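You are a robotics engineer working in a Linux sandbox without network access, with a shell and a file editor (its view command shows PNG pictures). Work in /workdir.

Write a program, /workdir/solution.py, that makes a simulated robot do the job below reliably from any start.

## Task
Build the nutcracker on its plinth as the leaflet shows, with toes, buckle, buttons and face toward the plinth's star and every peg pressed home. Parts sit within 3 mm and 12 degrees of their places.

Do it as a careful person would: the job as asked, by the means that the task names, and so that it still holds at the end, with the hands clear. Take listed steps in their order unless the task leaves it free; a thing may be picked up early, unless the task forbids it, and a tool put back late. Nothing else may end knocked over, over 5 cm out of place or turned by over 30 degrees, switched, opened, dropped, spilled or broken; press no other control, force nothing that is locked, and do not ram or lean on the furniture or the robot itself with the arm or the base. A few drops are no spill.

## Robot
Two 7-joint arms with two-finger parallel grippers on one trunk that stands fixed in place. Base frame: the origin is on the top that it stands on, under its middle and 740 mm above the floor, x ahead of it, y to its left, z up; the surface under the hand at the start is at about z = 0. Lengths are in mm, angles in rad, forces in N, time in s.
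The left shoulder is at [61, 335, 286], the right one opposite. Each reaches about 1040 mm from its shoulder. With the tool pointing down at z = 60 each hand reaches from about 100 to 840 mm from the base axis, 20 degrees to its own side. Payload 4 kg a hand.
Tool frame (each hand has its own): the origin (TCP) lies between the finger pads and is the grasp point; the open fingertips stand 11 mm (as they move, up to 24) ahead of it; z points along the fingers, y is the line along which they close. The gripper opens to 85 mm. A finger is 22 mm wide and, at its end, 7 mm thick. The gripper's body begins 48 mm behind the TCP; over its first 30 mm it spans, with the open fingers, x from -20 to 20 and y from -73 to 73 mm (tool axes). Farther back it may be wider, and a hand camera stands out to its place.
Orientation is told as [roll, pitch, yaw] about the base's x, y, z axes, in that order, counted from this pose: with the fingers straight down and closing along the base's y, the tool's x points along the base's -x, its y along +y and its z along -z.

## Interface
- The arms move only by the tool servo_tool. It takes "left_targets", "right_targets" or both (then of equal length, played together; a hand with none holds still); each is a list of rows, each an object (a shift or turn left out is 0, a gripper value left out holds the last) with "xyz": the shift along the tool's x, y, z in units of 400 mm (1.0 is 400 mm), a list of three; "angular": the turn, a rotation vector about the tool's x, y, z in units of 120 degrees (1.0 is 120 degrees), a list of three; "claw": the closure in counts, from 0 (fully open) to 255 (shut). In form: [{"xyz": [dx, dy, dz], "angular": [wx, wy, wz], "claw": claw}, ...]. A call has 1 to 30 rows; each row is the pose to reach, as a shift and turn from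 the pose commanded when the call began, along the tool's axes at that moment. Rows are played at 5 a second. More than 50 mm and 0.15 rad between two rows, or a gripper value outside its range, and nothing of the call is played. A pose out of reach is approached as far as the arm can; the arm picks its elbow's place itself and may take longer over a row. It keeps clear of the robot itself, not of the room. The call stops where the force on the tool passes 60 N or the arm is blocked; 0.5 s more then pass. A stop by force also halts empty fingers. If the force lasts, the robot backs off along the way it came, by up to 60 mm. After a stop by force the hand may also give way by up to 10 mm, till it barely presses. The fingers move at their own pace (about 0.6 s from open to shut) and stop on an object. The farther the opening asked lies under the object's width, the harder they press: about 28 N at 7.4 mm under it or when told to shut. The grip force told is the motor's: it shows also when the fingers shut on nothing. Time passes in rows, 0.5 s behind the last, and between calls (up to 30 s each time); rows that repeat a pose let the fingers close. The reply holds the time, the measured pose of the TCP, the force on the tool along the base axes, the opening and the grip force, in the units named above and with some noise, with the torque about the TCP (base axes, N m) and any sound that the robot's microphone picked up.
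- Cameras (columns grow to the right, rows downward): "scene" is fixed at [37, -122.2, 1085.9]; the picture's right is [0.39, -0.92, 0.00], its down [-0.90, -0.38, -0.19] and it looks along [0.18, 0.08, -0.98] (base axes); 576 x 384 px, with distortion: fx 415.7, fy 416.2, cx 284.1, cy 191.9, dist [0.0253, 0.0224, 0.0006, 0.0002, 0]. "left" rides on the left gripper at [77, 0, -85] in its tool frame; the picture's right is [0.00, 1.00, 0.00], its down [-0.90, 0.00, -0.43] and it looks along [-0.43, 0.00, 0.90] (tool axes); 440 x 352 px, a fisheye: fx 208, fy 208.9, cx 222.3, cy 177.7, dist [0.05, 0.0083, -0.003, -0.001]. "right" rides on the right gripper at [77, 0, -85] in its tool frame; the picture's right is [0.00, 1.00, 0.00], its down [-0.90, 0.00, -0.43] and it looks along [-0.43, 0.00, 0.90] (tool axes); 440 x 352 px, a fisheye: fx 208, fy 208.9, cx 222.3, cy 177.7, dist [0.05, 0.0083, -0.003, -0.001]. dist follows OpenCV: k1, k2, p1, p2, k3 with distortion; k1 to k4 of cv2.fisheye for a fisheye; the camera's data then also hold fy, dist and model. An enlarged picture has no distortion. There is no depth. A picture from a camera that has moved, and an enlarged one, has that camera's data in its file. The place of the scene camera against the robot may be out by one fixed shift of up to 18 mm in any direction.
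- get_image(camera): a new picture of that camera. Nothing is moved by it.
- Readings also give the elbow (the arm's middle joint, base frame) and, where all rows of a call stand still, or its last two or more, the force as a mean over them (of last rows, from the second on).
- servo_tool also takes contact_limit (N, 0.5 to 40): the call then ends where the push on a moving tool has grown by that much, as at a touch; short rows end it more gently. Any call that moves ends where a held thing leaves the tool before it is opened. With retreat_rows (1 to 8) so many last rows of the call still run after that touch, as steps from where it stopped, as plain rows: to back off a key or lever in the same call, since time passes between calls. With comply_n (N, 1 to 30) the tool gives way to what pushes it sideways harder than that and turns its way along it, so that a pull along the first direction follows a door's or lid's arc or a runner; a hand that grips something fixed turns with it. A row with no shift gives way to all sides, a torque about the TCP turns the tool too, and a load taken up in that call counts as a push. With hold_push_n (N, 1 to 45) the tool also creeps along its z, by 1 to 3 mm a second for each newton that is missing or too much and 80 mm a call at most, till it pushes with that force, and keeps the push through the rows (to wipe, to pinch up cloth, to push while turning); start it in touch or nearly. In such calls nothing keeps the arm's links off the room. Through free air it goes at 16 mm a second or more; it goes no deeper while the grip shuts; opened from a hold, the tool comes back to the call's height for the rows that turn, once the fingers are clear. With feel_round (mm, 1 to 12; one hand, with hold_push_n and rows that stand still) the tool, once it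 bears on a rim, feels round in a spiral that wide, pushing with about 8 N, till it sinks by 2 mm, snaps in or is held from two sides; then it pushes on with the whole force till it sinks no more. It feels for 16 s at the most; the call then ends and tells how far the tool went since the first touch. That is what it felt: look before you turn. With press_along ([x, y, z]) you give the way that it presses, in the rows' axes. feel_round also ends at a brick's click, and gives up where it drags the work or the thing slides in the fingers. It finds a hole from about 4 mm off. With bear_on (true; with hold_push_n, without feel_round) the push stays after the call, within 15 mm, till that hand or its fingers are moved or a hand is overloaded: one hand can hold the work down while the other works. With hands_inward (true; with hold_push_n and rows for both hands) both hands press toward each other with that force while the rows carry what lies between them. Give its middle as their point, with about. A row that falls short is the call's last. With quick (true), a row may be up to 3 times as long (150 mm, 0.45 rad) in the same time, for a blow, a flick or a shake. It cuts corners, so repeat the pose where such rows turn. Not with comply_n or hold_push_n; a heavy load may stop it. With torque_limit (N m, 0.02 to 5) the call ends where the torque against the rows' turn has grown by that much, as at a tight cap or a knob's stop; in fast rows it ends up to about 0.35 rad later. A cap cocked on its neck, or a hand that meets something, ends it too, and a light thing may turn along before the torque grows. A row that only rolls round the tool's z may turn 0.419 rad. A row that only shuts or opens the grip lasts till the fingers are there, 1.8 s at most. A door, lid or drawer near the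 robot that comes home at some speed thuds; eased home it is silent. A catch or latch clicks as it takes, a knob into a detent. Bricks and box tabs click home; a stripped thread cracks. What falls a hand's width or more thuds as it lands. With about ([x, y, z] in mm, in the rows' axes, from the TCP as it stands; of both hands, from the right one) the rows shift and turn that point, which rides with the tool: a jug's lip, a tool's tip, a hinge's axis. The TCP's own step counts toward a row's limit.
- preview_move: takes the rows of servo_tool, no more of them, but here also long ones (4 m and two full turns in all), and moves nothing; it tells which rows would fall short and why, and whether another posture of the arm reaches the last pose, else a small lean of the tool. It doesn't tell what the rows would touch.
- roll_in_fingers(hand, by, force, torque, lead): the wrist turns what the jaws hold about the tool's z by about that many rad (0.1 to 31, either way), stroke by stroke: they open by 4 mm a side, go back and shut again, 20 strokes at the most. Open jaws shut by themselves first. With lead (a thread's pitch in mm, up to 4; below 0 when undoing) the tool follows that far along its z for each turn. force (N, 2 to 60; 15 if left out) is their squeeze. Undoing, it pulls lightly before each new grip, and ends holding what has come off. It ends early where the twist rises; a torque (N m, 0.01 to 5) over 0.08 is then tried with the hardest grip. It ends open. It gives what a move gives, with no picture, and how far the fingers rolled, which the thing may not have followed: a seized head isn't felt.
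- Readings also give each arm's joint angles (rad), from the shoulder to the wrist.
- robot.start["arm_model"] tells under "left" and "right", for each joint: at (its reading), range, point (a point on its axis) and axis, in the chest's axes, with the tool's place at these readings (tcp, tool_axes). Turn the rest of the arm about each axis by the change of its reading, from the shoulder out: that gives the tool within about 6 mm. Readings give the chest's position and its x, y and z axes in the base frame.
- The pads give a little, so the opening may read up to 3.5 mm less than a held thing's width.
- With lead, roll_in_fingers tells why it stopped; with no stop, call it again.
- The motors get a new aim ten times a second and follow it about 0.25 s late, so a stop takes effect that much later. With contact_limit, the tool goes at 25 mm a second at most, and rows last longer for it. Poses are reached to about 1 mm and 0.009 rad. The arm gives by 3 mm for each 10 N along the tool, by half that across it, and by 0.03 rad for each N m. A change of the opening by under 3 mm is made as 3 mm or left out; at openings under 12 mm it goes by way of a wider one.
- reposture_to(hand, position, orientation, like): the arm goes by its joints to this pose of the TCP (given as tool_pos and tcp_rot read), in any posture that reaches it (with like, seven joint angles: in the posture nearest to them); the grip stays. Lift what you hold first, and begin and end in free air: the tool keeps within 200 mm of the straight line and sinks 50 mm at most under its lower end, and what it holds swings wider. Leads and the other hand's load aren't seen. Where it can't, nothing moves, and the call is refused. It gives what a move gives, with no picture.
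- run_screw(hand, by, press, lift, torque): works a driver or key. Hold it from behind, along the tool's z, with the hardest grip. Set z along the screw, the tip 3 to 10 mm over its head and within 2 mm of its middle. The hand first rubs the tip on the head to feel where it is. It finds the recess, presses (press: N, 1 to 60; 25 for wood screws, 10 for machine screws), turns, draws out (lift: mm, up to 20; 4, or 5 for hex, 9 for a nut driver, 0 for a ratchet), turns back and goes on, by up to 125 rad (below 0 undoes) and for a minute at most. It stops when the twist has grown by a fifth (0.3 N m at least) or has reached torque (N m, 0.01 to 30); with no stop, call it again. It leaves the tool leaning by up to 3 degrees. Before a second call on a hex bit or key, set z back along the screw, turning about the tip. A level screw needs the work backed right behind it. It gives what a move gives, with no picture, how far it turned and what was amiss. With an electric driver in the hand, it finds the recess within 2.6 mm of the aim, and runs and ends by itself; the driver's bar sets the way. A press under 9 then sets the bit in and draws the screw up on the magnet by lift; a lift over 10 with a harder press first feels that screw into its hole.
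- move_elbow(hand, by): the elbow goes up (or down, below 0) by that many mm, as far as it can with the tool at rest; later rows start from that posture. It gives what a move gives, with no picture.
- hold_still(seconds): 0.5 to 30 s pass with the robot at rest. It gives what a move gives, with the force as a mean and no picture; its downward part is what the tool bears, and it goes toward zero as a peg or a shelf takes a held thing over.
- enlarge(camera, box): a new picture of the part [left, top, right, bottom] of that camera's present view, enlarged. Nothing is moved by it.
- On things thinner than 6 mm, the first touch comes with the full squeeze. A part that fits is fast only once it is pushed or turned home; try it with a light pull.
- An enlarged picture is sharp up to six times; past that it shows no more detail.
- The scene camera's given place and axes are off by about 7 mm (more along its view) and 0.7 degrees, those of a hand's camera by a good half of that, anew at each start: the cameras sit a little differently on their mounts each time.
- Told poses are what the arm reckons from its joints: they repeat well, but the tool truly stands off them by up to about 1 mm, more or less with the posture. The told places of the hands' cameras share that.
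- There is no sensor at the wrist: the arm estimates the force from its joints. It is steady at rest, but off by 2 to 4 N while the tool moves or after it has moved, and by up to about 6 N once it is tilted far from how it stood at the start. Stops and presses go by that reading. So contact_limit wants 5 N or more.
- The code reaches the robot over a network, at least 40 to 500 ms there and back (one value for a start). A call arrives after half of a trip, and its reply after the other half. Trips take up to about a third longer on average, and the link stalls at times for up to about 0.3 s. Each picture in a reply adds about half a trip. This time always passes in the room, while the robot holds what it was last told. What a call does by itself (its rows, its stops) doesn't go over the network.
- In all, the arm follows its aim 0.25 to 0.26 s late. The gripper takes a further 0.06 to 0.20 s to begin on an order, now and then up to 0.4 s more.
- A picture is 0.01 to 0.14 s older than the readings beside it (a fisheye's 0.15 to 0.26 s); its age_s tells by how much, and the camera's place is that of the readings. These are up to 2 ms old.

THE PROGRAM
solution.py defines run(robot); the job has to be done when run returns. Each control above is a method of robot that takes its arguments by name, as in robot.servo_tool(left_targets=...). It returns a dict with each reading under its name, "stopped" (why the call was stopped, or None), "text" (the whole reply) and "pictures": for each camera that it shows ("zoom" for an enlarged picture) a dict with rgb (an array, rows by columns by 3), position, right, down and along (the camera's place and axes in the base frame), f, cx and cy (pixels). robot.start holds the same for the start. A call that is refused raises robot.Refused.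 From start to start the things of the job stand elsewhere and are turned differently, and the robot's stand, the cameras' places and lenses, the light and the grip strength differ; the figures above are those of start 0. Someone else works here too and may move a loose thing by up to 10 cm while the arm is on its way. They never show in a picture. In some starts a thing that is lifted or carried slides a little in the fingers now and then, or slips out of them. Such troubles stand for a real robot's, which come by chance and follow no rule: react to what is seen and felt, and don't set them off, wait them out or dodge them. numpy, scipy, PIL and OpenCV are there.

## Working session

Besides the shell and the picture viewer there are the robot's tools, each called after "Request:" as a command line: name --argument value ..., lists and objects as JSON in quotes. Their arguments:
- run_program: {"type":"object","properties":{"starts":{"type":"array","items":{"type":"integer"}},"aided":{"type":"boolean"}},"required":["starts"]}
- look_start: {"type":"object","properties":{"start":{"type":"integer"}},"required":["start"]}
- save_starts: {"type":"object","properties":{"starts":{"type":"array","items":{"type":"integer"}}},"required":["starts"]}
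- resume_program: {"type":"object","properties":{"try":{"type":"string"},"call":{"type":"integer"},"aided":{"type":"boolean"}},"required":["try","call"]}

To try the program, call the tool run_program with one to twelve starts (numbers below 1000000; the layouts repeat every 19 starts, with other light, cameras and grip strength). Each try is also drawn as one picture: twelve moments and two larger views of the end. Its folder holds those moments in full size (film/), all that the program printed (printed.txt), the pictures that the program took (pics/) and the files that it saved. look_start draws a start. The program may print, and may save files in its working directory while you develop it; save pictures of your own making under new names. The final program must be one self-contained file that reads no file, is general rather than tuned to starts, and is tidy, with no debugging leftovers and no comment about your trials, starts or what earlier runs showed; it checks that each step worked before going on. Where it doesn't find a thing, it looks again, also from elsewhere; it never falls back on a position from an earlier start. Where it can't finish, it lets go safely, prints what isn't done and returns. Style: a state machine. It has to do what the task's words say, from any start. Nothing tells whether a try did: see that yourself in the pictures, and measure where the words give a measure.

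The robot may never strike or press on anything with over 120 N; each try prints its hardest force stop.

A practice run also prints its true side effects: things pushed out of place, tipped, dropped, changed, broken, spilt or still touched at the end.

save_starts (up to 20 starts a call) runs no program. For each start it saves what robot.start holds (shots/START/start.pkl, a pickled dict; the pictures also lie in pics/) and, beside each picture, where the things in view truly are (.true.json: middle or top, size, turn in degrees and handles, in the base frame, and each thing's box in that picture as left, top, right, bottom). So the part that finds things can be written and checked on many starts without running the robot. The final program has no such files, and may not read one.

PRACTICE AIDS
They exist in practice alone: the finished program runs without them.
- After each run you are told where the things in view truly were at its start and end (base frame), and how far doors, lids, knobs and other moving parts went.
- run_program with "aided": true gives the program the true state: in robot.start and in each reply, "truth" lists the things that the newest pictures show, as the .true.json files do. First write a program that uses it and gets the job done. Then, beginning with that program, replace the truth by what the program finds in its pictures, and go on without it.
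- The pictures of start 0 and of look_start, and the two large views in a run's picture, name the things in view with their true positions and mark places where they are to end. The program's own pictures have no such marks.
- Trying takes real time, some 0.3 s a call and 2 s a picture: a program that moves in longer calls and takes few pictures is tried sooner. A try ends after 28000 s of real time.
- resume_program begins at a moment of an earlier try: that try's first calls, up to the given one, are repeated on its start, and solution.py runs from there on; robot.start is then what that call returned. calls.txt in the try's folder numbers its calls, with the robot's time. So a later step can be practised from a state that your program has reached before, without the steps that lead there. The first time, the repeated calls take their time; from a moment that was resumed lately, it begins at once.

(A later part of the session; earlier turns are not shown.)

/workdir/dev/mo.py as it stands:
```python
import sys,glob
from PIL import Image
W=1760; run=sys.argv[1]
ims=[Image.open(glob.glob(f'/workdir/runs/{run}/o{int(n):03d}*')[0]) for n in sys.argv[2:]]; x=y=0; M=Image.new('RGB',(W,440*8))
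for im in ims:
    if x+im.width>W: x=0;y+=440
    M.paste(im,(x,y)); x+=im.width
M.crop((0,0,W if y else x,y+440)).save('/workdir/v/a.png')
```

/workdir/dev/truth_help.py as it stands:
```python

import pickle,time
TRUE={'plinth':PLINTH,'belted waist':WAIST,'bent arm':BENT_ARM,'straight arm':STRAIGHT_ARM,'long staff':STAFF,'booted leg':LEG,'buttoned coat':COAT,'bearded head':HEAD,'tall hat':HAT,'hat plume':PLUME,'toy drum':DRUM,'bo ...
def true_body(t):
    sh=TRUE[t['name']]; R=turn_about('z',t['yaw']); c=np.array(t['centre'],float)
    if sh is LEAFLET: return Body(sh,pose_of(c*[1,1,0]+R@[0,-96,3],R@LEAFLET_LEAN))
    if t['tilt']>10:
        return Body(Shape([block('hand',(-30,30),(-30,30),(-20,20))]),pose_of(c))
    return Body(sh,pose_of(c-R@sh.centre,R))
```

```bash
cd /workdir/dev; cat hooks.py; cat lg.sh; cat dv.py | head -70; ls ../runs | tail -20
```

```text
# ======== dev hooks
import time,pickle,traceback,os
np.set_printoptions(precision=1,suppress=True,linewidth=200)
_L=open('log.txt','w'); _S=dict(n=0,calls=0,job=None,t0=time.time()); _DUMP=[]
def log(*a): print(*a,file=_L,flush=True)
def _overlay(view,bodies,others=[]):
    im=view.rgb.copy()
    for b,c in zip(bodies,[(0,255,255),(255,0,255),(255,255,0)]*9):
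        P=visible_edges(view,b,[o for o in bodies if o is not b]+others,2.0)[0]
        for u in view.project(carry(b.pose,P)): cv2.circle(im,(int(u[0]*16),int(u[1]*16)),9,c,-1,cv2.LINE_AA,4)
    return im
def _save(tag,views,bodies,others=[]):
    _S['n']+=1; name=f"o{_S['n']:03d}_{tag}.jpg".replace(' ','_')
    cv2.imwrite(name,np.hstack([_overlay(v,bodies,others) for v in views])[...,::-1],[1,88]); return name[:4]
def _wrap(cls,name,after=None,before=None):
    f=getattr(cls,name)
    def g(*a,**k):
        if before: before(*a,**k)
        r=f(*a,**k)
        if after: after(r,*a,**k)
        return r
    g.__name__=name; setattr(cls,name,g)
_call=Link.call
def call(self,control,**k):
    _S['calls']+=1
    try: r=_call(self,control,**k)
    except Setback as e:
        _S['calls']-=1; log('   REFUSED',e,np.round(self.readings.get(k.get('hand','left')+'_joint angles'),2).tolist(),np.round(k.get('like',0),2).tolist(),np.round(k.get('position',0)).tolist()); raise
    h=k.get('hand') or k.get('camera') or ('left' if 'left_targets' in k else 'right')
    for t in r.get('truth') or []: _S[t['name']]=t
    if control=='servo_tool':
        rows=k[h+'_targets']
        if not _S.get('push') and (r['stopped'] or r.get('heard') or 'claw' in rows[0] or k.get('contact_limit',9)!=9):
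            j=_S['job']; a=[a for a in j.arms if a.hand==h][0]; off=''
            if a.load and j.spot is not None and 'claw' not in rows[0]: off=j.offset(a.pose@a.grip)[0]
            log(f"    #{_S['calls']} {h[0]} lim={k.get('contact_limit')} claw={rows[0].get('claw')} w={r[h+'_grip_width']} F={np.array(r[h+'_force'])} off={off} {str(r['stopped'] or '')[:70]} {r.get('heard') or ''}")
        if _S.get('push'): _S['push'].append(f"{(Arm.pose.fget(_S['job'].arm)[2,3]-_S['home'][2,3]):.1f}/{r[h+'_force'][2]:.0f}{r.get('heard') or ''}{'!' if r['stopped'] else ''}")
    elif r.get('stopped') or r.get('heard'): log(f"    #{_S['calls']} {control} {r.get('stopped')} {r.get('heard')}")
    return r
Link.call=call
for _n in 'survey take_stock choose locate pick inspect carry lay_down set_aside align insert verify press recover finish'.split():
    def _b(job,*a,_n=_n): _S['job']=job; log(f"{_n.upper()} {job.part.name if job.part else ''} #{_S['calls']} t={job.link.readings['t']:.0f} real={time.time()-_S['t0']:.0f}",*a)
    _wrap(Job,_n,before=_b)
def _d(b): return f"{b.centre} tilt {degrees_between(b.pose[:3,2],UP):.0f}"
_wrap(Room,'find_parts',lambda r,room,views,parts:[log('  ',room.extent.ravel(),'figure',room.figure.pose[:3,3],[b.centre for b in room.boards]),log('  ','; '.join(f"{p.name} {_d(p.body) if p.body else None}" for p in parts)),[_save('survey',views[k:k+4],room.scene()[4:],room.scene()[:4]) for k in range(0,len(views),4)]])
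_wrap(Job,'calibrate',lambda r,job,arm:log('   mount',(inverse(CAMERA_MOUNT)@arm.mount)[:3,3],job.room.figure.pose[:3,3]))
def _dump(tag,room,part,views,**k):
    if DUMP:
        B=lambda b:(b.shape.bulks,[(s.corners,s.paint) for s in b.shape.solids],b.pose) if b.shape not in _NAMED else (_NAMED[b.shape],b.pose)
        pickle.dump(dict(tag=tag,part=part.name,views=[dict(rgb=v.rgb,f=v.f,cx=v.middle[0],cy=v.middle[1],pose=v.pose,hiders=[B(b) for b in v.hiders]) for v in views],cast=room.usual_cast,
          scene=[B(b) for b in room.scene([room.figure,part.body])],figure=B(room.figure),**k),open(f"d{_S['n']+1:03d}.pkl",'wb'))
_NAMED={v:k for k,v in globals().items() if isinstance(v,Shape)}
_judge=judge
def judge(*a,**k):
    t=_judge(*a,**k); _S.setdefault('trials',[]).append(t); return t
def _tr():
    T=_S.pop('trials',[]); b=max(T,key=lambda t:t.score) if T else None
    return f"first {T[0].share:.2f}/{T[0].quality:.1f}"+(f" best[{[t is b for t in T].index(True)}] {b.share:.2f}/{b.quality:.1f}" if len(T)>1 else '') if T else ''
_wrap(Room,'pin_down',lambda r,room,part,views,*a:log('   pin',_save('pin_'+part.name,views,[part.body],room.scene([part.body])),r and round(r,0),_d(part.body),_tr()),before=lambda room,part,views,*a:[_S.pop('trials',0),_dump('pin',room,part,views,pose=part.body.pose)])
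_follow=Room.follow
def follow(room,part,pose,views,scene):
    _S.pop('trials',0)
    if not _S.get('ing'): _dump('follow',room,part,views,pose=pose)
    r=_follow(room,part,pose,views,scene); c=pose_of(part.shape.centre)
    _S['fol']=f"{_tr()} moved {np.array(gap_between(r@c,pose@c)) if r is not None else None}"
    if not _S.get('ing'): log('   follow',_save('follow_'+part.name,views,[Body(part.shape,pose if r is None else r)],scene),_S['fol'])
    return r
Room.follow=follow
_gauge=Room.gauge
def gauge(room,part,pose,views):
    _S['ing']=True; r=None; f0=room.figure.pose; _dump('gauge',room,part,views,pose=pose); _S['fol']=''
    try: r=_gauge(room,part,pose,views); return r
    finally:
        _S['ing']=False; o=_S['job'].offset(r) if r is not None else None
        log('   gauge',_save('gauge_'+part.name,views,[Body(part.shape,pose if r is None else r),room.figure],room.scene([room.figure,part.body])),o and f'off {o[0]} {o[1]:.1f}',f'fig {(room.figure.pose-f0)[:3,3]}',_S['fol'])
Room.gauge=gauge
def _pl(p,*a):
    if not p: return log('   plan None')
    g=p.grasp; log(f"   plan {p.arm.hand[0]} c={p.cost:.1f} g={g['cost']:.1f} w={g['width']:.0f}+{p.spare} as={g['aside']:.0f} at={g['tool'][:3,3]} lean {degrees_between(p.pick.inner[:3,2],-UP) if p.pick else -1:.0f}/{degrees_between(p.place.inner[:3,2],-UP):.0f} {p.goal.seat or p.goal.pose[:3,3]}")
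_wrap(Planner,'plan',_pl); _wrap(Planner,'freeing',_pl)
_wrap(Arm,'push',lambda r,arm,home,*a:log(' '.join(_S.pop('push')),'side',((arm.pose-home)[:3,3]@_S['job'].room.figure.pose[:3,:3])[:2],'F',arm.force),before=lambda arm,home,*a:_S.update(push=[f"    push #{_S['calls']}"],home=home))
def _mine(o): return (isinstance(o,type) or callable(o) and hasattr(o,'__code__')) and globals().get(getattr(o,'__name__','')) is o
class _P(pickle.Pickler):
    def persistent_id(s,o): return _NAMED.get(o) if isinstance(o,Shape) else o.__name__ if _mine(o) else 'robot' if o is _S['job'].link.robot else 'none' if isinstance(o,View) and not _S.get('kv') else None
    def reducer_override(s,o):
        if isinstance(o,tuple) and hasattr(o,'_fields'): return type(o),tuple(o)
        if _mine(type(o)): return _new,(type(o),),{k:(v if k!='_skins' else {}) for k,v in o.__dict__.items() if k not in('smooth','chances') and not callable(v)}
        return NotImplemented
def _new(c): return c.__new__(c)
def _keep(name):
    def keep(job,*a):
        _S['job']=job; job.link.readings.pop('pictures',None)
        with open(f"state{_S['calls']}_{name}.pkl",'wb') as f: _P(f).dump(job)
        if name==STOP_AT: raise SystemError('stop')
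    return keep
for _n in 'choose pick carry align insert verify press'.split(): _wrap(Job,_n,before=_keep(_n))
def _keep_views(room,views,parts):
    _S['kv']=True; _S['job'].link.readings.pop('pictures',None)
    with open(f"stock{_S['calls']}.pkl",'wb') as f: _P(f).dump(_S['job'])
    _S['kv']=False
_wrap(Room,'find_parts',before=_keep_views)
def _resume(robot):
    class U(pickle.Unpickler):
        def persistent_load(s,i): return robot if i=='robot' else None if i=='none' else globals()[i]
    job=U(open(RESUME,'rb')).load(); n,name=RESUME.split('state')[-1][:-4].split('_',1); _S['calls']=int(n); job.views=[]
    first=[getattr(job,name)]; job.survey=lambda: first.pop()() if first else Job.survey(job)
    return job
def run(robot):
    job=_resume(robot) if RESUME else Job(robot)
    try: job.run()
    except SystemError: pass
    except Exception: log(traceback.format_exc()); print(traceback.format_exc()[-900:])
    log('END t',job.link.readings['t'],'real',round(time.time()-_S['t0']),'calls',_S['calls'],'cpu',round(time.process_time()),'rss',__import__('resource').getrusage(0).ru_maxrss//1024,os.getcwd(),os.cpu_count(),os.path.exists('/workdir/runs'))
DUMP=True
RESUME=None
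STOP_AT=None
#!/bin/sh
# lg.sh run [from-pattern] : condensed log
grep -v -e nokeep -e '^CHOOSE' -e 'lim=None claw' /workdir/runs/$1/log.txt | sed -e 's/stopped in row.*as mu[ch ]*/STOP /; s/claw=None //; s/ real=[0-9]*//' | cut -c1-${W:-170} | sed -n "/${2:-.}/,\$p"
import pickle,time,os,glob,sys
_D=os.path.dirname(os.path.abspath(__file__))
for _f in sorted(glob.glob(_D+'/p[0-9]*.py'))+[_D+'/truth_help.py']: exec(compile(open(_f).read(),_f,'exec'))
from PIL import Image,ImageDraw
np.set_printoptions(precision=2,suppress=True,linewidth=170)
def overlay(view,bodies,scale=1,others=[]):
    im=cv2.resize(view.rgb,None,fx=scale,fy=scale,interpolation=cv2.INTER_CUBIC)
    for b in bodies:
        P=visible_edges(view,b,[o for o in bodies if o is not b]+others,1.0)[0]
        for u in (view.project(carry(b.pose,P))+.5)*scale-.5: cv2.circle(im,(int(u[0]*16),int(u[1]*16)),10,(0,255,255),-1,cv2.LINE_AA,4)
    return im
def sheet(ims,out='/workdir/v/a.png',cols=4,size=440,labels=None):
    rows=(len(ims)+cols-1)//cols; M=Image.new('RGB',(size*cols,size*rows))
    for k,a in enumerate(ims):
        im=Image.fromarray(a); s=size/max(im.size)
        if s!=1: im=im.resize((int(im.width*s),int(im.height*s)),Image.LANCZOS)
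        ImageDraw.Draw(im).text((3,3),str(labels[k] if labels else k),fill=(255,0,255)); M.paste(im,((k%cols)*size,(k//cols)*size))
    M.save(out)
class FakeLink:
    def __init__(s,start): s.robot=type('R',(),dict(start=start))(); s.readings=dict(start)
def load(n):
    """data of exp3 -> (views with .tag/.tool, truth)"""
    D=pickle.load(open(glob.glob(f'{_D}/../runs/01[0-9]_start{n}/shots2.pkl')[-1],'rb'))
    link=FakeLink(pickle.load(open(f'{_D}/../shots/{n%19}/start.pkl','rb'))); A={h:Arm(link,h) for h in HANDS}; V=[]
    for s in D['shots']:
        link.readings.update(s['read']); v=View(s,s['tool']@CAMERA_MOUNT,A['left'].bodies()+A['right'].bodies()); v.tag,v.tool,v.hand=s['tag'],s['tool'],s['hand']; V.append(v)
    return V,D['truth']
def arms_of(n):
    link=FakeLink(pickle.load(open(f'{_D}/../shots/{n%19}/start.pkl','rb'))); A=[Arm(link,h) for h in HANDS]; A[0].other,A[1].other=A[1],A[0]; return A
def err(body,T):
    ts=[t for t in T if TRUE[t['name']] is body.shape]; t=min(ts,key=lambda t:np.linalg.norm(body.centre-t['centre']))
    R=body.pose[:3,:3]; yaw=np.degrees(np.arctan2(R[1,0],R[0,0]))
    return f"d={body.centre-t['centre']} tilt {np.degrees(np.arccos(R[2,2])):.0f}/{t['tilt']} yaw {yaw:.0f}/{t['yaw']:.0f}"
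def _body(b):
    if isinstance(b[0],str): return Body(globals()[b[0]],b[1])
    return Body(Shape([Solid(c,PAINTS[p]) for c,p in b[1]],b[0]),b[2])
def dump(run,n):
    d=pickle.load(open(f'/workdir/runs/{run}/d{n:03d}.pkl','rb'))
    d['scene']=[_body(b) for b in d['scene']]; d['figure']=_body(d['figure']); V=[]
    part=[p for p in list_parts() if p.name==d['part']][0]; d['part']=part
    for v in d['views']:
        V.append(View(v,v['pose'],[_body(b) for b in v['hiders']]).develop(d['scene']+[d['figure'],Body(part.shape,d['pose'])],d['cast']))
    d['views']=V; return d
def _new(c): return c.__new__(c)
def state(path):
    """a pickled job of a run"""
    class U(pickle.Unpickler):
        def persistent_load(s,i): return None if i in('robot','none') else globals()[i]
    job=U(open(glob.glob('/workdir/runs/'+path)[0],'rb')).load()
    for v in job.views:
        if v: v.smooth=cv2.GaussianBlur(v.rgb.astype(np.float32),(0,0),0.8); v.develop(job.room.scene(),job.room.usual_cast)
    return job
def truth(n):
    import json; d=json.load(open(f'/workdir/shots/{n%19}/pics/000_scene.true.json')); return d if isinstance(d,list) else d['things']
012_start4
013_start0
013_start1
013_start2
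013_start3
013_start5
013_start6
014_start2
014_start7
015_start0
015_start1
015_start2
015_start3
016_start0
017_start4
017_start5
017_start6
017_start7
017_start8
017_start9
```

```bash
cd /workdir/dev; sed -n 1,120p p1b_parts.py
```

```text
def mirrored(solids):
    return [Solid(s.corners * [-1, 1, 1], PAINTS[s.paint]) for s in solids]


def plinth_solids():
    rays = [Solid([(r * np.sin(a + da), y, 12 + r * np.cos(a + da)) for y in (-50, -50.8)
                   for r, da in ((0, 0), (3.3, -np.pi / 5), (8, 0), (3.3, np.pi / 5))], "gold")
            for a in np.arange(5) * 2 * np.pi / 5]
    holes = [hole(24, at=at) for at in PLINTH_HOLES]
    return [loft("green", (0, 7), (24, 7), half=(63, 43), sides=16)] + holes + rays


def leg_solids():
    return [peg(0, -10), loft("black", (0, 10.4), (8, 10.4), (12.8, 9.4)), loft("black", (12.8, 9.4), (29, 10.8)),
            loft("gold", (29, 11.15), (33, 11.15)), loft("white", (33, 9.45), (62, 11)), peg(62, 72),
            block("black", (-7.9, 7.9), (-22, 0), (0, 10), 3.2)]


def waist_solids():
    return [loft("blue", (0, 21), (11, 21), half=(10, 0)), loft("blue", (11, 20), (15, 20), half=(10, 0)),
            loft("black", (15, 19), (26, 19), half=(10, 0)), block("gold", (-7, 7), (-20, -18), (15.7, 25.3)),
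            block("black", (-4.5, 4.5), (-20.1, -18), (18, 23)),
            hole(0, at=(-13, 0)), hole(0, at=(13, 0)), hole(26, at=(-9, 0)), hole(26, at=(9, 0))]


def coat_solids():
    half = [peg(0, -10, at=(9, 0)), block("hole", (20.4, 25.6), (-5.1, 5.1), (47.97, 48.03))]
    half += [stud("gold", (10, -20, z), (2.5, 1.5, 2.5)) for z in (10, 22, 34)]
    braids = [block("white", (-8, 8), (-20.5, -19), (z - 0.8, z + 0.8)) for z in (10, 22, 34)]
    return [loft("red", (0, 20), (48, 20), half=(11, 0)), hole(48)] + half + mirrored(half) + braids


def head_solids():
    hair = [(r * np.cos(a), r * np.sin(a), z) for z, r in ((10, 16.7), (12, 17.9), (39, 17.9), (39.9, 16.9))
            for a in np.radians(np.linspace(-16, 196, 21))]
    half = [stud("white", (7.2, -15, 31), (3, 2, 3.3)), stud("black", (7.2, -16.5, 31), (1.9, 1, 1.9)),
            Solid([(11, -16, 23.3), (8, -16, 19.8), (11, -13, 23.3), (8, -14, 19.8), (0, -18, 23), (0, -18, 20)],
                  "black")]
    return [peg(0, -10), loft("skin", (0, 10), (10, 10)), loft("skin", (10, 15), (11.7, 17), (40, 17)), hole(40, 4.2),
            Solid(hair, "white"), block("white", (-7, 7), (-18.5, -11), (2, 14), 1),
            block("red", (-7, 7), (-17.6, -14), (14.5, 19.6)), block("white", (-5.8, 5.8), (-17.9, -14), (15.2, 19)),
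            Solid([(-2, -16, 23), (2, -16, 23), (0, -20.5, 23), (0, -16.5, 31)], "skin")] + half + mirrored(half)


def hat_solids():
    return [peg(0, -10), loft("black", (0, 19.4), (3, 19.4)), loft("black", (3, 18), (42, 20)),
            loft("gold", (4, 18.9), (9, 18.9)), loft("gold", (37, 20.2), (41, 20.2)), hole(42, 3.3)]


def plume_solids():
    return [peg(0, -9, 3), loft("red", (3, 7.65), (7, 7.65), sides=20),
            loft("white", (0, 4.7), (3, 7.4), (10, 7.5), (16, 7.2), (22.5, 5.2), (27, 1.4), sides=20)]


def drum_solids():
    return [peg(0, -10), loft("red", (0.05, 15.25), (4, 15.25)), loft("blue", (0, 14.95), (26, 14.95)),
            loft("red", (22, 15.25), (25.95, 15.25)), loft("white", (25, 14.1), (26.2, 14.1))]


def shoulder_solids():
    tenon = [(x * (2.5 - cut), y * (5 - cut), z) for x in (-1, 1) for y in (-1, 1)
             for z, cut in ((0, 0), (-10.4, 0), (-11.5, 0.9))]
    return [block("gold", (-7, 27), (-9, 9), (0, 6), 1.9), Solid(tenon, "wood")]


def straight_arm_solids():
    limb = dict(at=(18, 0), sides=20)
    return shoulder_solids() + [
        loft("red", (0, 8.4), (-37, 7.1), **limb), loft("gold", (-37, 7.4), (-42, 7.4), **limb),
        loft("white", (-42, 5), (-45, 6.8), (-50, 6.8), (-54, 3.8), **limb)]


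def bent_arm_solids():
    return mirrored(shoulder_solids() + [
        loft("red", (0, 8.4), (-42, 7), at=(18, 0), sides=20), block("red", (12.5, 23.5), (-18.4, 0), (-42, -31), 1.8),
        loft("white", (-43, 9), (-31, 9), at=(18, -27), sides=20), hole(-31, 5.1, (18, -27))])


def staff_solids():
    return [loft("gold", (-12, 2.6), (-11, 3.5), (148, 3.5), sides=16),
            loft("gold", (148, 4), (150, 7), (166, 7), (174, 2), sides=16)]


def board_shape(holes, rack=()):
    return Shape([block("wood", (-135, 135), (-110, 110), (0, 15)), *(block("wood", *spans) for spans in rack),
                  *(hole(15, 4.5, at) for at in holes)],
                 [bulk((-135, 135), (-110, 110), (0, 15)), *(bulk(*spans) for spans in rack)])


def arm_bulks(side):
    return [bulk(np.multiply(side, (-7, 27)), (-9, 9), (0, 6)), bulk((-2.5, 2.5), (-5, 5), (-11.5, 0))]


PLINTH_HOLES = ((-13, 12), (13, 12), (44, -22), (-41, -15))
BODY_HOLES = ((-35, -60), (-95, -60), (-80, 50), (61, 50), (79, 50))
HEAD_HOLES = ((-90, -60), (-10, -60), (70, -60))
BODY_BOARD = board_shape(BODY_HOLES)
HEAD_BOARD = board_shape(HEAD_HOLES, (((-76, -14), (48, 72), (15, 73)), ((83, 107), (48, 72), (15, 45))))
LEAFLET = Shape([block("paper", (-210, 210), (0, 4), (0, 303))], [bulk((-218, 218), (-8, 165), (0, 311))])
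LEAFLET_LEAN = turn_about("x", -29)
PLINTH = Shape(plinth_solids(), [bulk((-70, 70), (-50, 50), (0, 24), 7)])
LEG = Shape(leg_solids(), [barrel(11.2, (0, 62)), barrel(4, (-10, 72)), bulk((-8, 8), (-22, 0), (0, 10), 3)])
DRUM = Shape(drum_solids(), [barrel(15.2, (0, 26)), barrel(4, (-10, 0))])
WAIST = Shape(waist_solids(), [bulk((-31, 31), (-21, 21), (0, 26), 21)])
COAT = Shape(coat_solids(), [bulk((-31, 31), (-20.5, 20.5), (0, 48), 20), bulk((-13, 13), (-4, 4), (-10, 0), 4)])
STRAIGHT_ARM = Shape(straight_arm_solids(), arm_bulks(1) + [barrel(8.4, (-54, 0), (18, 0))])
BENT_ARM = Shape(bent_arm_solids(), arm_bulks(-1) + [barrel(8.4, (-42, 0), (-18, 0)),
                                                     bulk((-27, -9), (-36, 0), (-43, -31), 9)])
HEAD = Shape(head_solids(), [barrel(18, (10, 40)), barrel(10, (0, 10)), barrel(4, (-10, 0)),
                             bulk((-7, 7), (-20, -10), (2, 31), 3)])
HAT = Shape(hat_solids(), [barrel(20.2, (0, 42)), barrel(4, (-10, 0))])
PLUME = Shape(plume_solids(), [barrel(7.6, (0, 20)), barrel(4, (-9, 27))])
STAFF = Shape(staff_solids(), [barrel(3.5, (-12, 148)), barrel(7, (148, 174))])
POLE = Shape([loft("hand", (0, 52), (105, 52), sides=12), block("hand", (-128, 82), (-30, 30), (80, 108)),
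              Solid([(x - z / 5, y, 100 + z) for x, y in outline(26, at=(-10, 0), sides=8) for z in (0, 900)], "hand")],
             [barrel(54, (0, 105)), bulk((-128, 84), (-32, 32), (78, 110)), bulk((-110, 20), (-28, 28), (100, 400)),
              bulk((-300, -40), (-28, 28), (400, 1000))])
ARM_BASE = Shape([loft("hand", (0, 52), (345, 52), sides=16)],
                 [barrel(52, (0, 345)), bulk((-66, 0), (-36, 36), (0, 110), 10)])
```

```bash
cd /workdir/dev; W=190 ./lg.sh 017_start6 | sed -n '/LOCATE first leg/,/LOCATE drum/p' | cut -c1-200
```

```text
LOCATE first leg #71 t=122
   pin o004 1811.0 [216.7 338.3  10.2] tilt 89 first 0.74/2.7 best[10] 0.76/2.7
PICK first leg #79 t=147
   plan r c=14.7 g=3.0 w=33+13.0 as=0 at=[20.4 -2.9  7.9] lean 29/29 [ 151.  -205.1   10.6]
   follow o005 first 0.74/2.6 moved [0.7 0.6]
INSPECT first leg #93 t=190
   follow o006 first 0.76/2.3 moved [0.6 1.6]
CARRY first leg #95 t=191
   plan r c=7.4 g=0.0 w=34+None as=0 at=[20.4 -3.5  8. ] lean -1/29 [ 151.  -205.1   10.6]
   REFUSED reposture_to was refused: it found no way there; nothing moved [1.0, 0.92, -0.71, 1.35, -2.13, -0.7, -0.77] [0.97, 0.67, -0.42, 1.66, -1.33, 0.01, -0.55] [225.0, 363.0, 220.0]
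   REFUSED reposture_to was refused: it found no way there; nothing moved [0.98, 0.8, -0.57, 1.51, -1.72, -0.35, -0.66] [0.97, 0.67, -0.42, 1.66, -1.33, 0.01, -0.55] [225.0, 363.0, 220.0]
RECOVER first leg #96 t=194 reposture_to was refused: it found no way there; nothing moved
INSPECT first leg #96 t=194
   follow o007 first 0.59/0.3 best[2] 0.59/0.3 moved [0.3 0.1]
CARRY first leg #98 t=196
   plan r c=7.4 g=0.0 w=34+None as=0 at=[20.5 -3.5  8. ] lean -1/29 [ 151.  -205.1   10.6]
   REFUSED reposture_to was refused: it found no way there; nothing moved [0.98, 0.8, -0.57, 1.51, -1.72, -0.35, -0.66] [1.3, 0.58, 0.1, 1.66, -1.29, 0.28, -0.73] [228.0, 350.0, 236.0]
LAY_DOWN first leg #102 t=206
    #104 r lim=6 w=33.3 F=[ 2.2 -1.8  4.8] off=[-237.2  -57.2  -12.8]  
LOCATE first leg #108 t=219
   pin o008 1999.0 [ 170.2 -180.9   10.2] tilt 89 first 0.76/2.3 best[0] 0.76/2.3
PICK first leg #116 t=235
   plan r c=5.5 g=2.1 w=22+13.0 as=0 at=[17.1  2.1 63.9] lean 44/45 (-13, 12, 24)
   follow o009 first 0.76/2.2 moved [0.7 2.4]
INSPECT first leg #128 t=266
   follow o010 first 0.78/2.2 moved [0.7 0.9]
CARRY first leg #130 t=267
   plan r c=1.4 g=0.0 w=22+None as=0 at=[17.2  1.9 63.8] lean -1/45 (-13, 12, 24)
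ALIGN first leg #137 t=287
   gauge o011 off [-0.2  0.1 81.7] 2.0 fig [-0.2  0.7  0.1] first 0.75/1.2 moved [0.8 2. ]
   gauge o012 off [ 0.4  0.1 22.1] 0.5 fig [-0.1 -0.3 -0.1] first 0.75/1.1 moved [0.3 0.4]
INSERT first leg #146 t=297
    #148 r lim=7 w=21.4 F=[ 0.3 -0.1 -1.9] off=[ 0.2 -0.2  5.5] STOP 
    push #148 5.5/-0 5.4/3 5.5/7 5.4/10 5.0/11 4.5/14 4.6/15 3.3/15 2.0/16 2.0/16 0.4/17 0.2/18 -3.7/14 side [-2.2 -0.4] F [ 1.6 -0.4 13.5]
VERIFY first leg #165 t=319
   gauge o013 off [-0.5  0.   2.7] 2.8 fig [ 0.1 -0.1  0.1] first 0.53/1.0 best[1] 0.72/1.2 moved [7.1 2.2]
PRESS first leg #168 t=320
    push #173 5.7/3 5.7/5 5.7/7 5.3/11 5.3/11 4.8/13 3.8/13 2.6/13snap 1.5/14 0.5/13 0.2/15 0.2/18 0.1/22 side [2.3 0.7] F [-2.1 -2.8 22. ]
VERIFY first leg #190 t=350
   gauge o014 off [0.1 0.3 0.3] 8.4 fig [ 0.  -0.2 -0. ] first 0.67/1.2 best[0] 0.67/1.2 moved [0.7 8. ]
LOCATE second leg #193 t=351
   pin o015 2037.0 [264.2 234.7  45.6] tilt 0 first 0.76/2.1 best[2] 0.75/2.2
PICK second leg #202 t=370
   plan r c=2.9 g=0.6 w=22+13.0 as=0 at=[ 5.2  3.  49.7] lean 0/0 (13, 12, 24)
   follow o016 first 0.73/2.0 moved [1.1 8.9]
INSPECT second leg #214 t=409
   follow o017 first 0.66/2.0 best[3] 0.67/2.1 moved [0.9 2.7]
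CARRY second leg #216 t=410
   plan r c=0.3 g=0.0 w=22+None as=0 at=[ 5.5  2.9 49.6] lean -1/0 (13, 12, 24)
ALIGN second leg #225 t=437
   gauge o018 off [-0.5  0.5 96.9] 1.1 fig [ 0.  -0.  -0.4] first 0.68/1.1 best[2] 0.72/1.1 moved [0.4 1.4]
   gauge o019 off [ 0.   0.1 22.3] 2.5 fig [-0.1 -0.   0.4] first 0.64/0.9 best[2] 0.65/0.9 moved [0.9 2.4]
   gauge o020 off [-0.   0.2 22.2] 0.4 fig [-0.1 -0.1 -0. ] first 0.64/0.9 best[2] 0.64/0.9 moved [0.3 0.1]
INSERT second leg #238 t=452
    #240 r lim=7 w=21.4 F=[ 0.1 -1.   0.9] off=[-0.   0.3  5.6] STOP 
    push #240 5.6/4 5.6/6 5.6/8 5.2/10 5.2/12 4.7/14 4.0/16 3.8/16 2.9/17 1.8/16 1.0/17 0.0/18 -1.1/17 -2.4/17 -3.6/18 side [2.6 1.3] F [-0.3 -1.3 17.7]
VERIFY second leg #259 t=476
   gauge o021 off [0.1 0.5 2.7] 3.2 fig [ 0.3 -0.  -0.2] first 0.43/1.6 best[1] 0.57/1.6 moved [7.2 4.3]
PRESS second leg #262 t=478
    push #266 5.6/2 5.6/4 5.6/6 5.4/10 5.3/12 4.5/13 3.4/12snap 2.3/13 1.2/13 0.4/14 0.4/18 0.4/20 side [1.1 0.4] F [-1.5 -2.4 19.9]
VERIFY second leg #282 t=504
   gauge o022 off [-0.1  0.3  0.2] 4.0 fig [-0.1 -0.2  0.1] first 0.59/1.6 best[1] 0.60/1.6 moved [0.8 3.9]
LOCATE drum #285 t=505
```

```bash
cd /workdir/runs; for r in 015_start* 017_start*; do echo $r; awk '/^(VERIFY)/{p=$2" "$3} /gauge/{ if(p!=""){ sub(/.*off/,"off"); sub(/fig.*/,""); print "   " p, $0; p=""} }' $r/log.txt | grep leg; done
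```

```text
015_start0
   first leg off [-0.1  0.1  0.2] 0.6 
   second leg off [-0.  -0.1  3.4] 1.0 
   second leg off [0.3 0.  0.4] 3.1 
015_start1
   first leg off [-0.5  0.1  4.5] 3.1 
   first leg off [-0.2  0.2  0.4] 1.9 
   second leg off [0.2 0.1 0. ] 0.7 
015_start2
   first leg off [-0.2  1.4  0.5] 1.7 
   second leg off [0.5 0.2 0.6] 5.4 
015_start3
   first leg off [-0.1  0.3  0.2] 2.1 
   second leg off [-0.1  0.3  4.2] 0.7 
   second leg off [-0.1  0.5  1.1] 4.0 
017_start4
   first leg off [-0.1  0.1  0.4] 2.9 
   second leg off [-0.1 -0.1  0.3] 2.6 
017_start5
   first leg off [-0.4  0.2  4.2] 3.5 
   first leg off [-0.   0.2  0.4] 1.9 
   second leg off [-0.   0.3 -0. ] 0.3 
017_start6
   first leg off [-0.5  0.   2.7] 2.8 
   first leg off [0.1 0.3 0.3] 8.4 
   second leg off [0.1 0.5 2.7] 3.2 
   second leg off [-0.1  0.3  0.2] 4.0 
017_start7
   first leg off [0.5 0.2 3.4] 3.2 
   first leg off [0.2 0.2 0.2] 6.0 
   second leg off [0.  0.3 0. ] 1.0 
017_start8
   first leg off [-0.5 -0.1  4. ] 4.3 
   first leg off [0.1 0.4 0.3] 1.4 
   second leg off [ 0.1 -0.2 -0.2] 1.5 
017_start9
   first leg off [-0.1  0.   0.3] 1.8 
   second leg off [ 0.3 -0.3  0.2] 2.3 
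```

```bash
cd /workdir/runs; for r in 015_start1 017_start*; do echo -n "$r: "; awk '/^(VERIFY)/{p=$2} /gauge/{ if(p!=""){ sub(/.*off/,""); sub(/fig.*/,""); if (p=="head"||p=="waist"||p=="coat"||p=="straight"||p=="bent") printf "%s%s; ", substr(p,1,2), $0; p=""} }' $r/log.txt | tr -s ' '; echo; done; cd ../dev; sed -n 1,79p p0_head.py | grep -A4 '^def ' | grep -v '^--' | grep -v '^$' | head -70
```

```text
015_start1: wa [0.1 0.5 0.2] 0.7 ; co [-0.2 -0.1 3.8] 0.4 ; co [ 0. -0. 0.1] 0.9 ; st [1. 0.1 0.2] 4.5 ; be [-0.1 0. 0.5] 2.8 ; he [ 0. -0.1 0.5] 0.7 ; 
017_start4: wa [-0.5 -0.5 0.4] 0.6 ; co [-0.3 -0.1 0.2] 0.5 ; st [ 0.3 -0.2 0.2] 2.5 ; be [-1.2 -0.3 0.6] 4.2 ; he [0.1 0.2 0.1] 1.0 ; 
017_start5: wa [0.2 0. 0.2] 0.2 ; co [ 0.3 0. -0.2] 0.2 ; st [0.1 0.1 0.3] 2.0 ; be [-1.4 -0.3 0.4] 4.3 ; 
017_start6: wa [ 0.5 -0.2 0.5] 0.4 ; co [ 0. -1. 4.1] 6.9 ; co [0.1 0. 0.3] 4.0 ; st [ 1.7 -1.3 12.5] 7.8 ; st [0.2 0.2 0.4] 2.5 ; be [-0.4 -0.3 0.3] 2.7 ; he [-0.3 0.2 0.1] 0.4 ; 
017_start7: wa [0.3 0.2 0.5] 0.3 ; co [-0.3 -0.1 -0.2] 0.6 ; st [0.2 0. 0.2] 2.3 ; be [-1.3 0. 0.5] 4.4 ; he [-0.4 0. 0.5] 0.5 ; 
017_start8: wa [-0.2 0.3 0.3] 0.9 ; co [ 0.3 0. -0. ] 0.3 ; st [ 0.1 -0. 0.3] 2.2 ; be [-0.2 -0.1 0.4] 2.9 ; he [-0.1 0.5 0.2] 0.6 ; 
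017_start9: wa [-0. 0.4 0.4] 0.6 ; co [0.1 0.4 0.2] 1.1 ; st [ 1.9 -0.1 -2.1] 6.6 ; be [-0.1 -0. 0.2] 2.2 ; he [-0. 0. 0.3] 1.3 ; 
def unit(v):
    v = np.asarray(v, float)
    return v / (np.linalg.norm(v, axis=-1, keepdims=True) + 1e-12)
def turn(rotvec):
    return Rotation.from_rotvec(np.reshape(rotvec, (-1, 3))).as_matrix().reshape(np.shape(rotvec) + (3,))
def turn_about(axis, degrees):
    return turn(np.multiply.outer(np.radians(degrees), np.eye(3)["xyz".index(axis)]))
def rotvec_of(rot):
    return Rotation.from_matrix(rot.reshape(-1, 3, 3)).as_rotvec().reshape(rot.shape[:-1])
def pose_of(place=(0, 0, 0), rot=np.eye(3)):
    """A 4 x 4 pose, or a stack of them."""
    place, rot = np.asarray(place, float), np.asarray(rot, float)
    pose = np.zeros(np.broadcast_shapes(place.shape[:-1], rot.shape[:-2]) + (4, 4))
    pose[..., :3, :3], pose[..., :3, 3], pose[..., 3, 3] = rot, place, 1
def inverse(pose):
    rot = np.swapaxes(pose[..., :3, :3], -1, -2)
    return pose_of(-(rot @ pose[..., :3, 3:])[..., 0], rot)
def carry(pose, points):
    return np.asarray(points, float) @ np.swapaxes(pose[..., :3, :3], -1, -2) + (
        pose[..., None, :3, 3] if np.ndim(points) > 1 else pose[..., :3, 3])
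def shifted(pose, by):
    return pose_of(pose[..., :3, 3] + by, pose[..., :3, :3])
def nudged(pose, twist, pivot):
    """The pose, shifted and turned about a pivot, all in the base frame."""
    rot = turn(twist[..., 3:])
    place = (rot @ (pose[..., :3, 3] - pivot)[..., None])[..., 0] + pivot + twist[..., :3]
    return pose_of(place, rot @ pose[..., :3, :3])
def degrees_between(a, b):
    return np.degrees(np.arccos(np.clip(np.sum(unit(a) * unit(b), -1), -1, 1)))
def gap_between(a, b):
    """Distance (mm) and angle (degrees) between two poses."""
    return (np.linalg.norm(a[:3, 3] - b[:3, 3]),
            np.degrees(np.linalg.norm(rotvec_of(a[:3, :3].T @ b[:3, :3]))))
def spun_like(pose, other):
    """The pose, spun about its own z axis to be as like the other as it can."""
    rot = pose[:3, :3].T @ other[:3, :3]
    return pose @ pose_of(rot=turn_about("z", np.degrees(np.arctan2(rot[1, 0] - rot[0, 1], rot[0, 0] + rot[1, 1]))))
```

```bash
cd /workdir/runs; ls 017_start6 | grep -v -e '^[od][0-9]' -e '^state' ; cat 017_start6/printed.txt; W=190 ../dev/lg.sh 017_start6 'CARRY coat' | sed -n '1,/LOCATE bent arm/p' | cut -c1-210 | head -70
```

```text
calls.txt
film
film.png
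log.txt
pics
printed.txt
solution.py
stock71.pkl
first leg: reposture_to was refused: it found no way there; nothing moved
straight arm: it does not stand in its seat
staff: it has moved
The nutcracker is built.
CARRY coat #416 t=760
   plan l c=0.6 g=0.0 w=61+None as=0 at=[-0.3 -1.4 28.7] lean -1/15 (0, 12, 112)
ALIGN coat #421 t=776
   gauge o039 off [-1.  -0.1 36.8] 0.4 fig [ 0.3  0.3 -0.1] first 0.84/2.6 moved [0.1 0.2]
   gauge o040 off [-0.  -0.2 22. ] 0.2 fig [0.1 0.1 0. ] first 0.82/2.6 moved [0.3 0. ]
INSERT coat #430 t=784
    #432 l lim=7 w=59.7 F=[-0.9  1.4 -2.4] off=[-0.3  0.2  7.2] STOP 
    push #432 6.7/-2 6.7/0 6.3/4 6.3/4 5.9/7 5.5/9 5.0/11 4.5/13 3.9/13 3.6/13 1.5/13 1.0/14 0.4/14 -0.4/14 -2.0/14 -2.8/14 side [-0.5 -3.5] F [-1.1  0.6 13.7]
VERIFY coat #452 t=809
   gauge o041 off [ 0.  -1.   4.1] 6.9 fig [ 0.4 -0.2 -0.3] first 0.51/2.7 best[1] 0.80/2.7 moved [6.4 7.3]
PRESS coat #455 t=811
    push #460 6.4/-1 5.2/0 4.7/2 4.6/5 4.6/6 4.4/8 4.2/10 3.8/13 3.0/13 2.3/12 0.7/12snap 0.7/15 0.7/17 0.6/19 0.6/21 side [ 1.1 -0.5] F [ 1.6  3.3 20.6]
VERIFY coat #479 t=843
   gauge o042 off [0.1 0.  0.3] 4.0 fig [0.2 0.2 0.1] first 0.86/2.8 moved [1.4 4.3]
LOCATE straight arm #485 t=851
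   pin o043 8224.0 [ 410.9 -356.5   48.7] tilt 1 first 0.81/2.5 best[1] 0.81/2.6
PICK straight arm #492 t=864
   plan r c=3.5 g=2.9 w=18+13.0 as=0 at=[21.1  0.  13.9] lean 14/15 (23, 12, 160)
   follow o044 first 0.87/2.6 moved [0.4 0.7]
INSPECT straight arm #502 t=886
   follow o045 first 0.74/1.6 moved [0.3 0.9]
CARRY straight arm #504 t=888
   plan r c=0.1 g=0.0 w=19+None as=0 at=[21.1  0.1 14.2] lean -1/15 (23, 12, 160)
ALIGN straight arm #512 t=915
   gauge o046 off [ 4.4 -0.5 83.6] 0.7 fig [-0.2 -0.8 -0.1] first 0.64/1.9 best[1] 0.63/2.7 moved [0.3 0.9]
   gauge o047 off [ 3.7  1.9 22.8] 0.9 fig [-0.5  0.2  0.5] first 0.76/2.1 moved [0.4 1.1]
INSERT straight arm #518 t=923
    #520 r lim=7 w=17.5 F=[ 1.  -1.6 -0.1] off=[ 0.5 -0.3 11. ] STOP 
    #523 r lim=7 w=17.5 F=[ 0.6 -1.3  1.2] off=[ 1.1  0.1 10.7] STOP 
    #526 r lim=7 w=17.5 F=[-0.4 -0.8  0.5] off=[1.2 1.  9.7] STOP 
    #529 r lim=7 w=17.5 F=[1.  1.1 1.9] off=[-0.2  0.2 10.3] STOP 
    #532 r lim=7 w=17.5 F=[ 0.3 -0.4  1.9] off=[-0.6 -0.5 10.3] STOP 
    #535 r lim=7 w=17.5 F=[ 1.1 -0.3  1.3] off=[-0.3 -1.7 10. ] STOP 
    #538 r lim=7 w=17.5 F=[1.5 0.7 2. ] off=[ 0.6 -2.2  9.4] STOP 
    #541 r lim=7 w=17.5 F=[1.3 0.7 1.7] off=[2.5 0.1 9. ] STOP 
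    push #541 9.1/3 8.9/5 8.9/7 side [ 0.7 -0.5] F [ 1.3 -0.3  7.4]
VERIFY straight arm #548 t=964
   gauge o048 off [ 1.7 -1.3 12.5] 7.8 fig [-1.9 -0.7 -0.1] first 0.79/0.4 moved [3.8 8. ]
RECOVER straight arm #556 t=980 it does not stand in its seat
LOCATE straight arm #556 t=980
   pin o049 8376.0 [352.2 -37.1 146.9] tilt 7 first 0.75/2.4 best[0] 0.75/2.4
PICK straight arm #566 t=1002
   plan r c=3.0 g=2.4 w=18+13.0 as=0 at=[18.2  0.  13.2] lean 8/15 (23, 12, 160)
   follow o050 first 0.79/2.2 moved [0.9 2. ]
INSPECT straight arm #576 t=1022
   follow o051 first 0.72/1.9 moved [1.1 1. ]
CARRY straight arm #578 t=1023
   plan r c=0.1 g=0.0 w=19+None as=0 at=[18.1 -0.1 13. ] lean -1/15 (23, 12, 160)
ALIGN straight arm #585 t=1043
   gauge o052 off [ 3.4 -1.4 83.3] 2.3 fig [ 2.6  0.4 -0.2] first 0.58/1.9 best[3] 0.59/1.9 moved [0.3 1.3]
   gauge o053 off [ 3.7  0.6 22.6] 0.5 fig [-0.5  0.1  0.4] first 0.69/2.1 best[0] 0.69/2.1 moved [0.5 0.5]
INSERT straight arm #591 t=1051
    #593 r lim=7 w=17.5 F=[ 0.  -0.2  0.7] off=[ 0.2 -0.   0.5]  
    push #593 0.4/2 0.3/5 0.1/7 side [0.8 0.2] F [-0.2 -0.6  6.9]
VERIFY straight arm #600 t=1063
   gauge o054 off [0.2 0.2 0.4] 2.5 fig [-0.  -0.3 -0.3] first 0.79/1.9 moved [1.6 2.8]
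LOCATE bent arm #606 t=1072
```

```bash
cd /workdir/dev; python3 mo.py 017_start6 42 47 48 53
```

```text
(no output)
```

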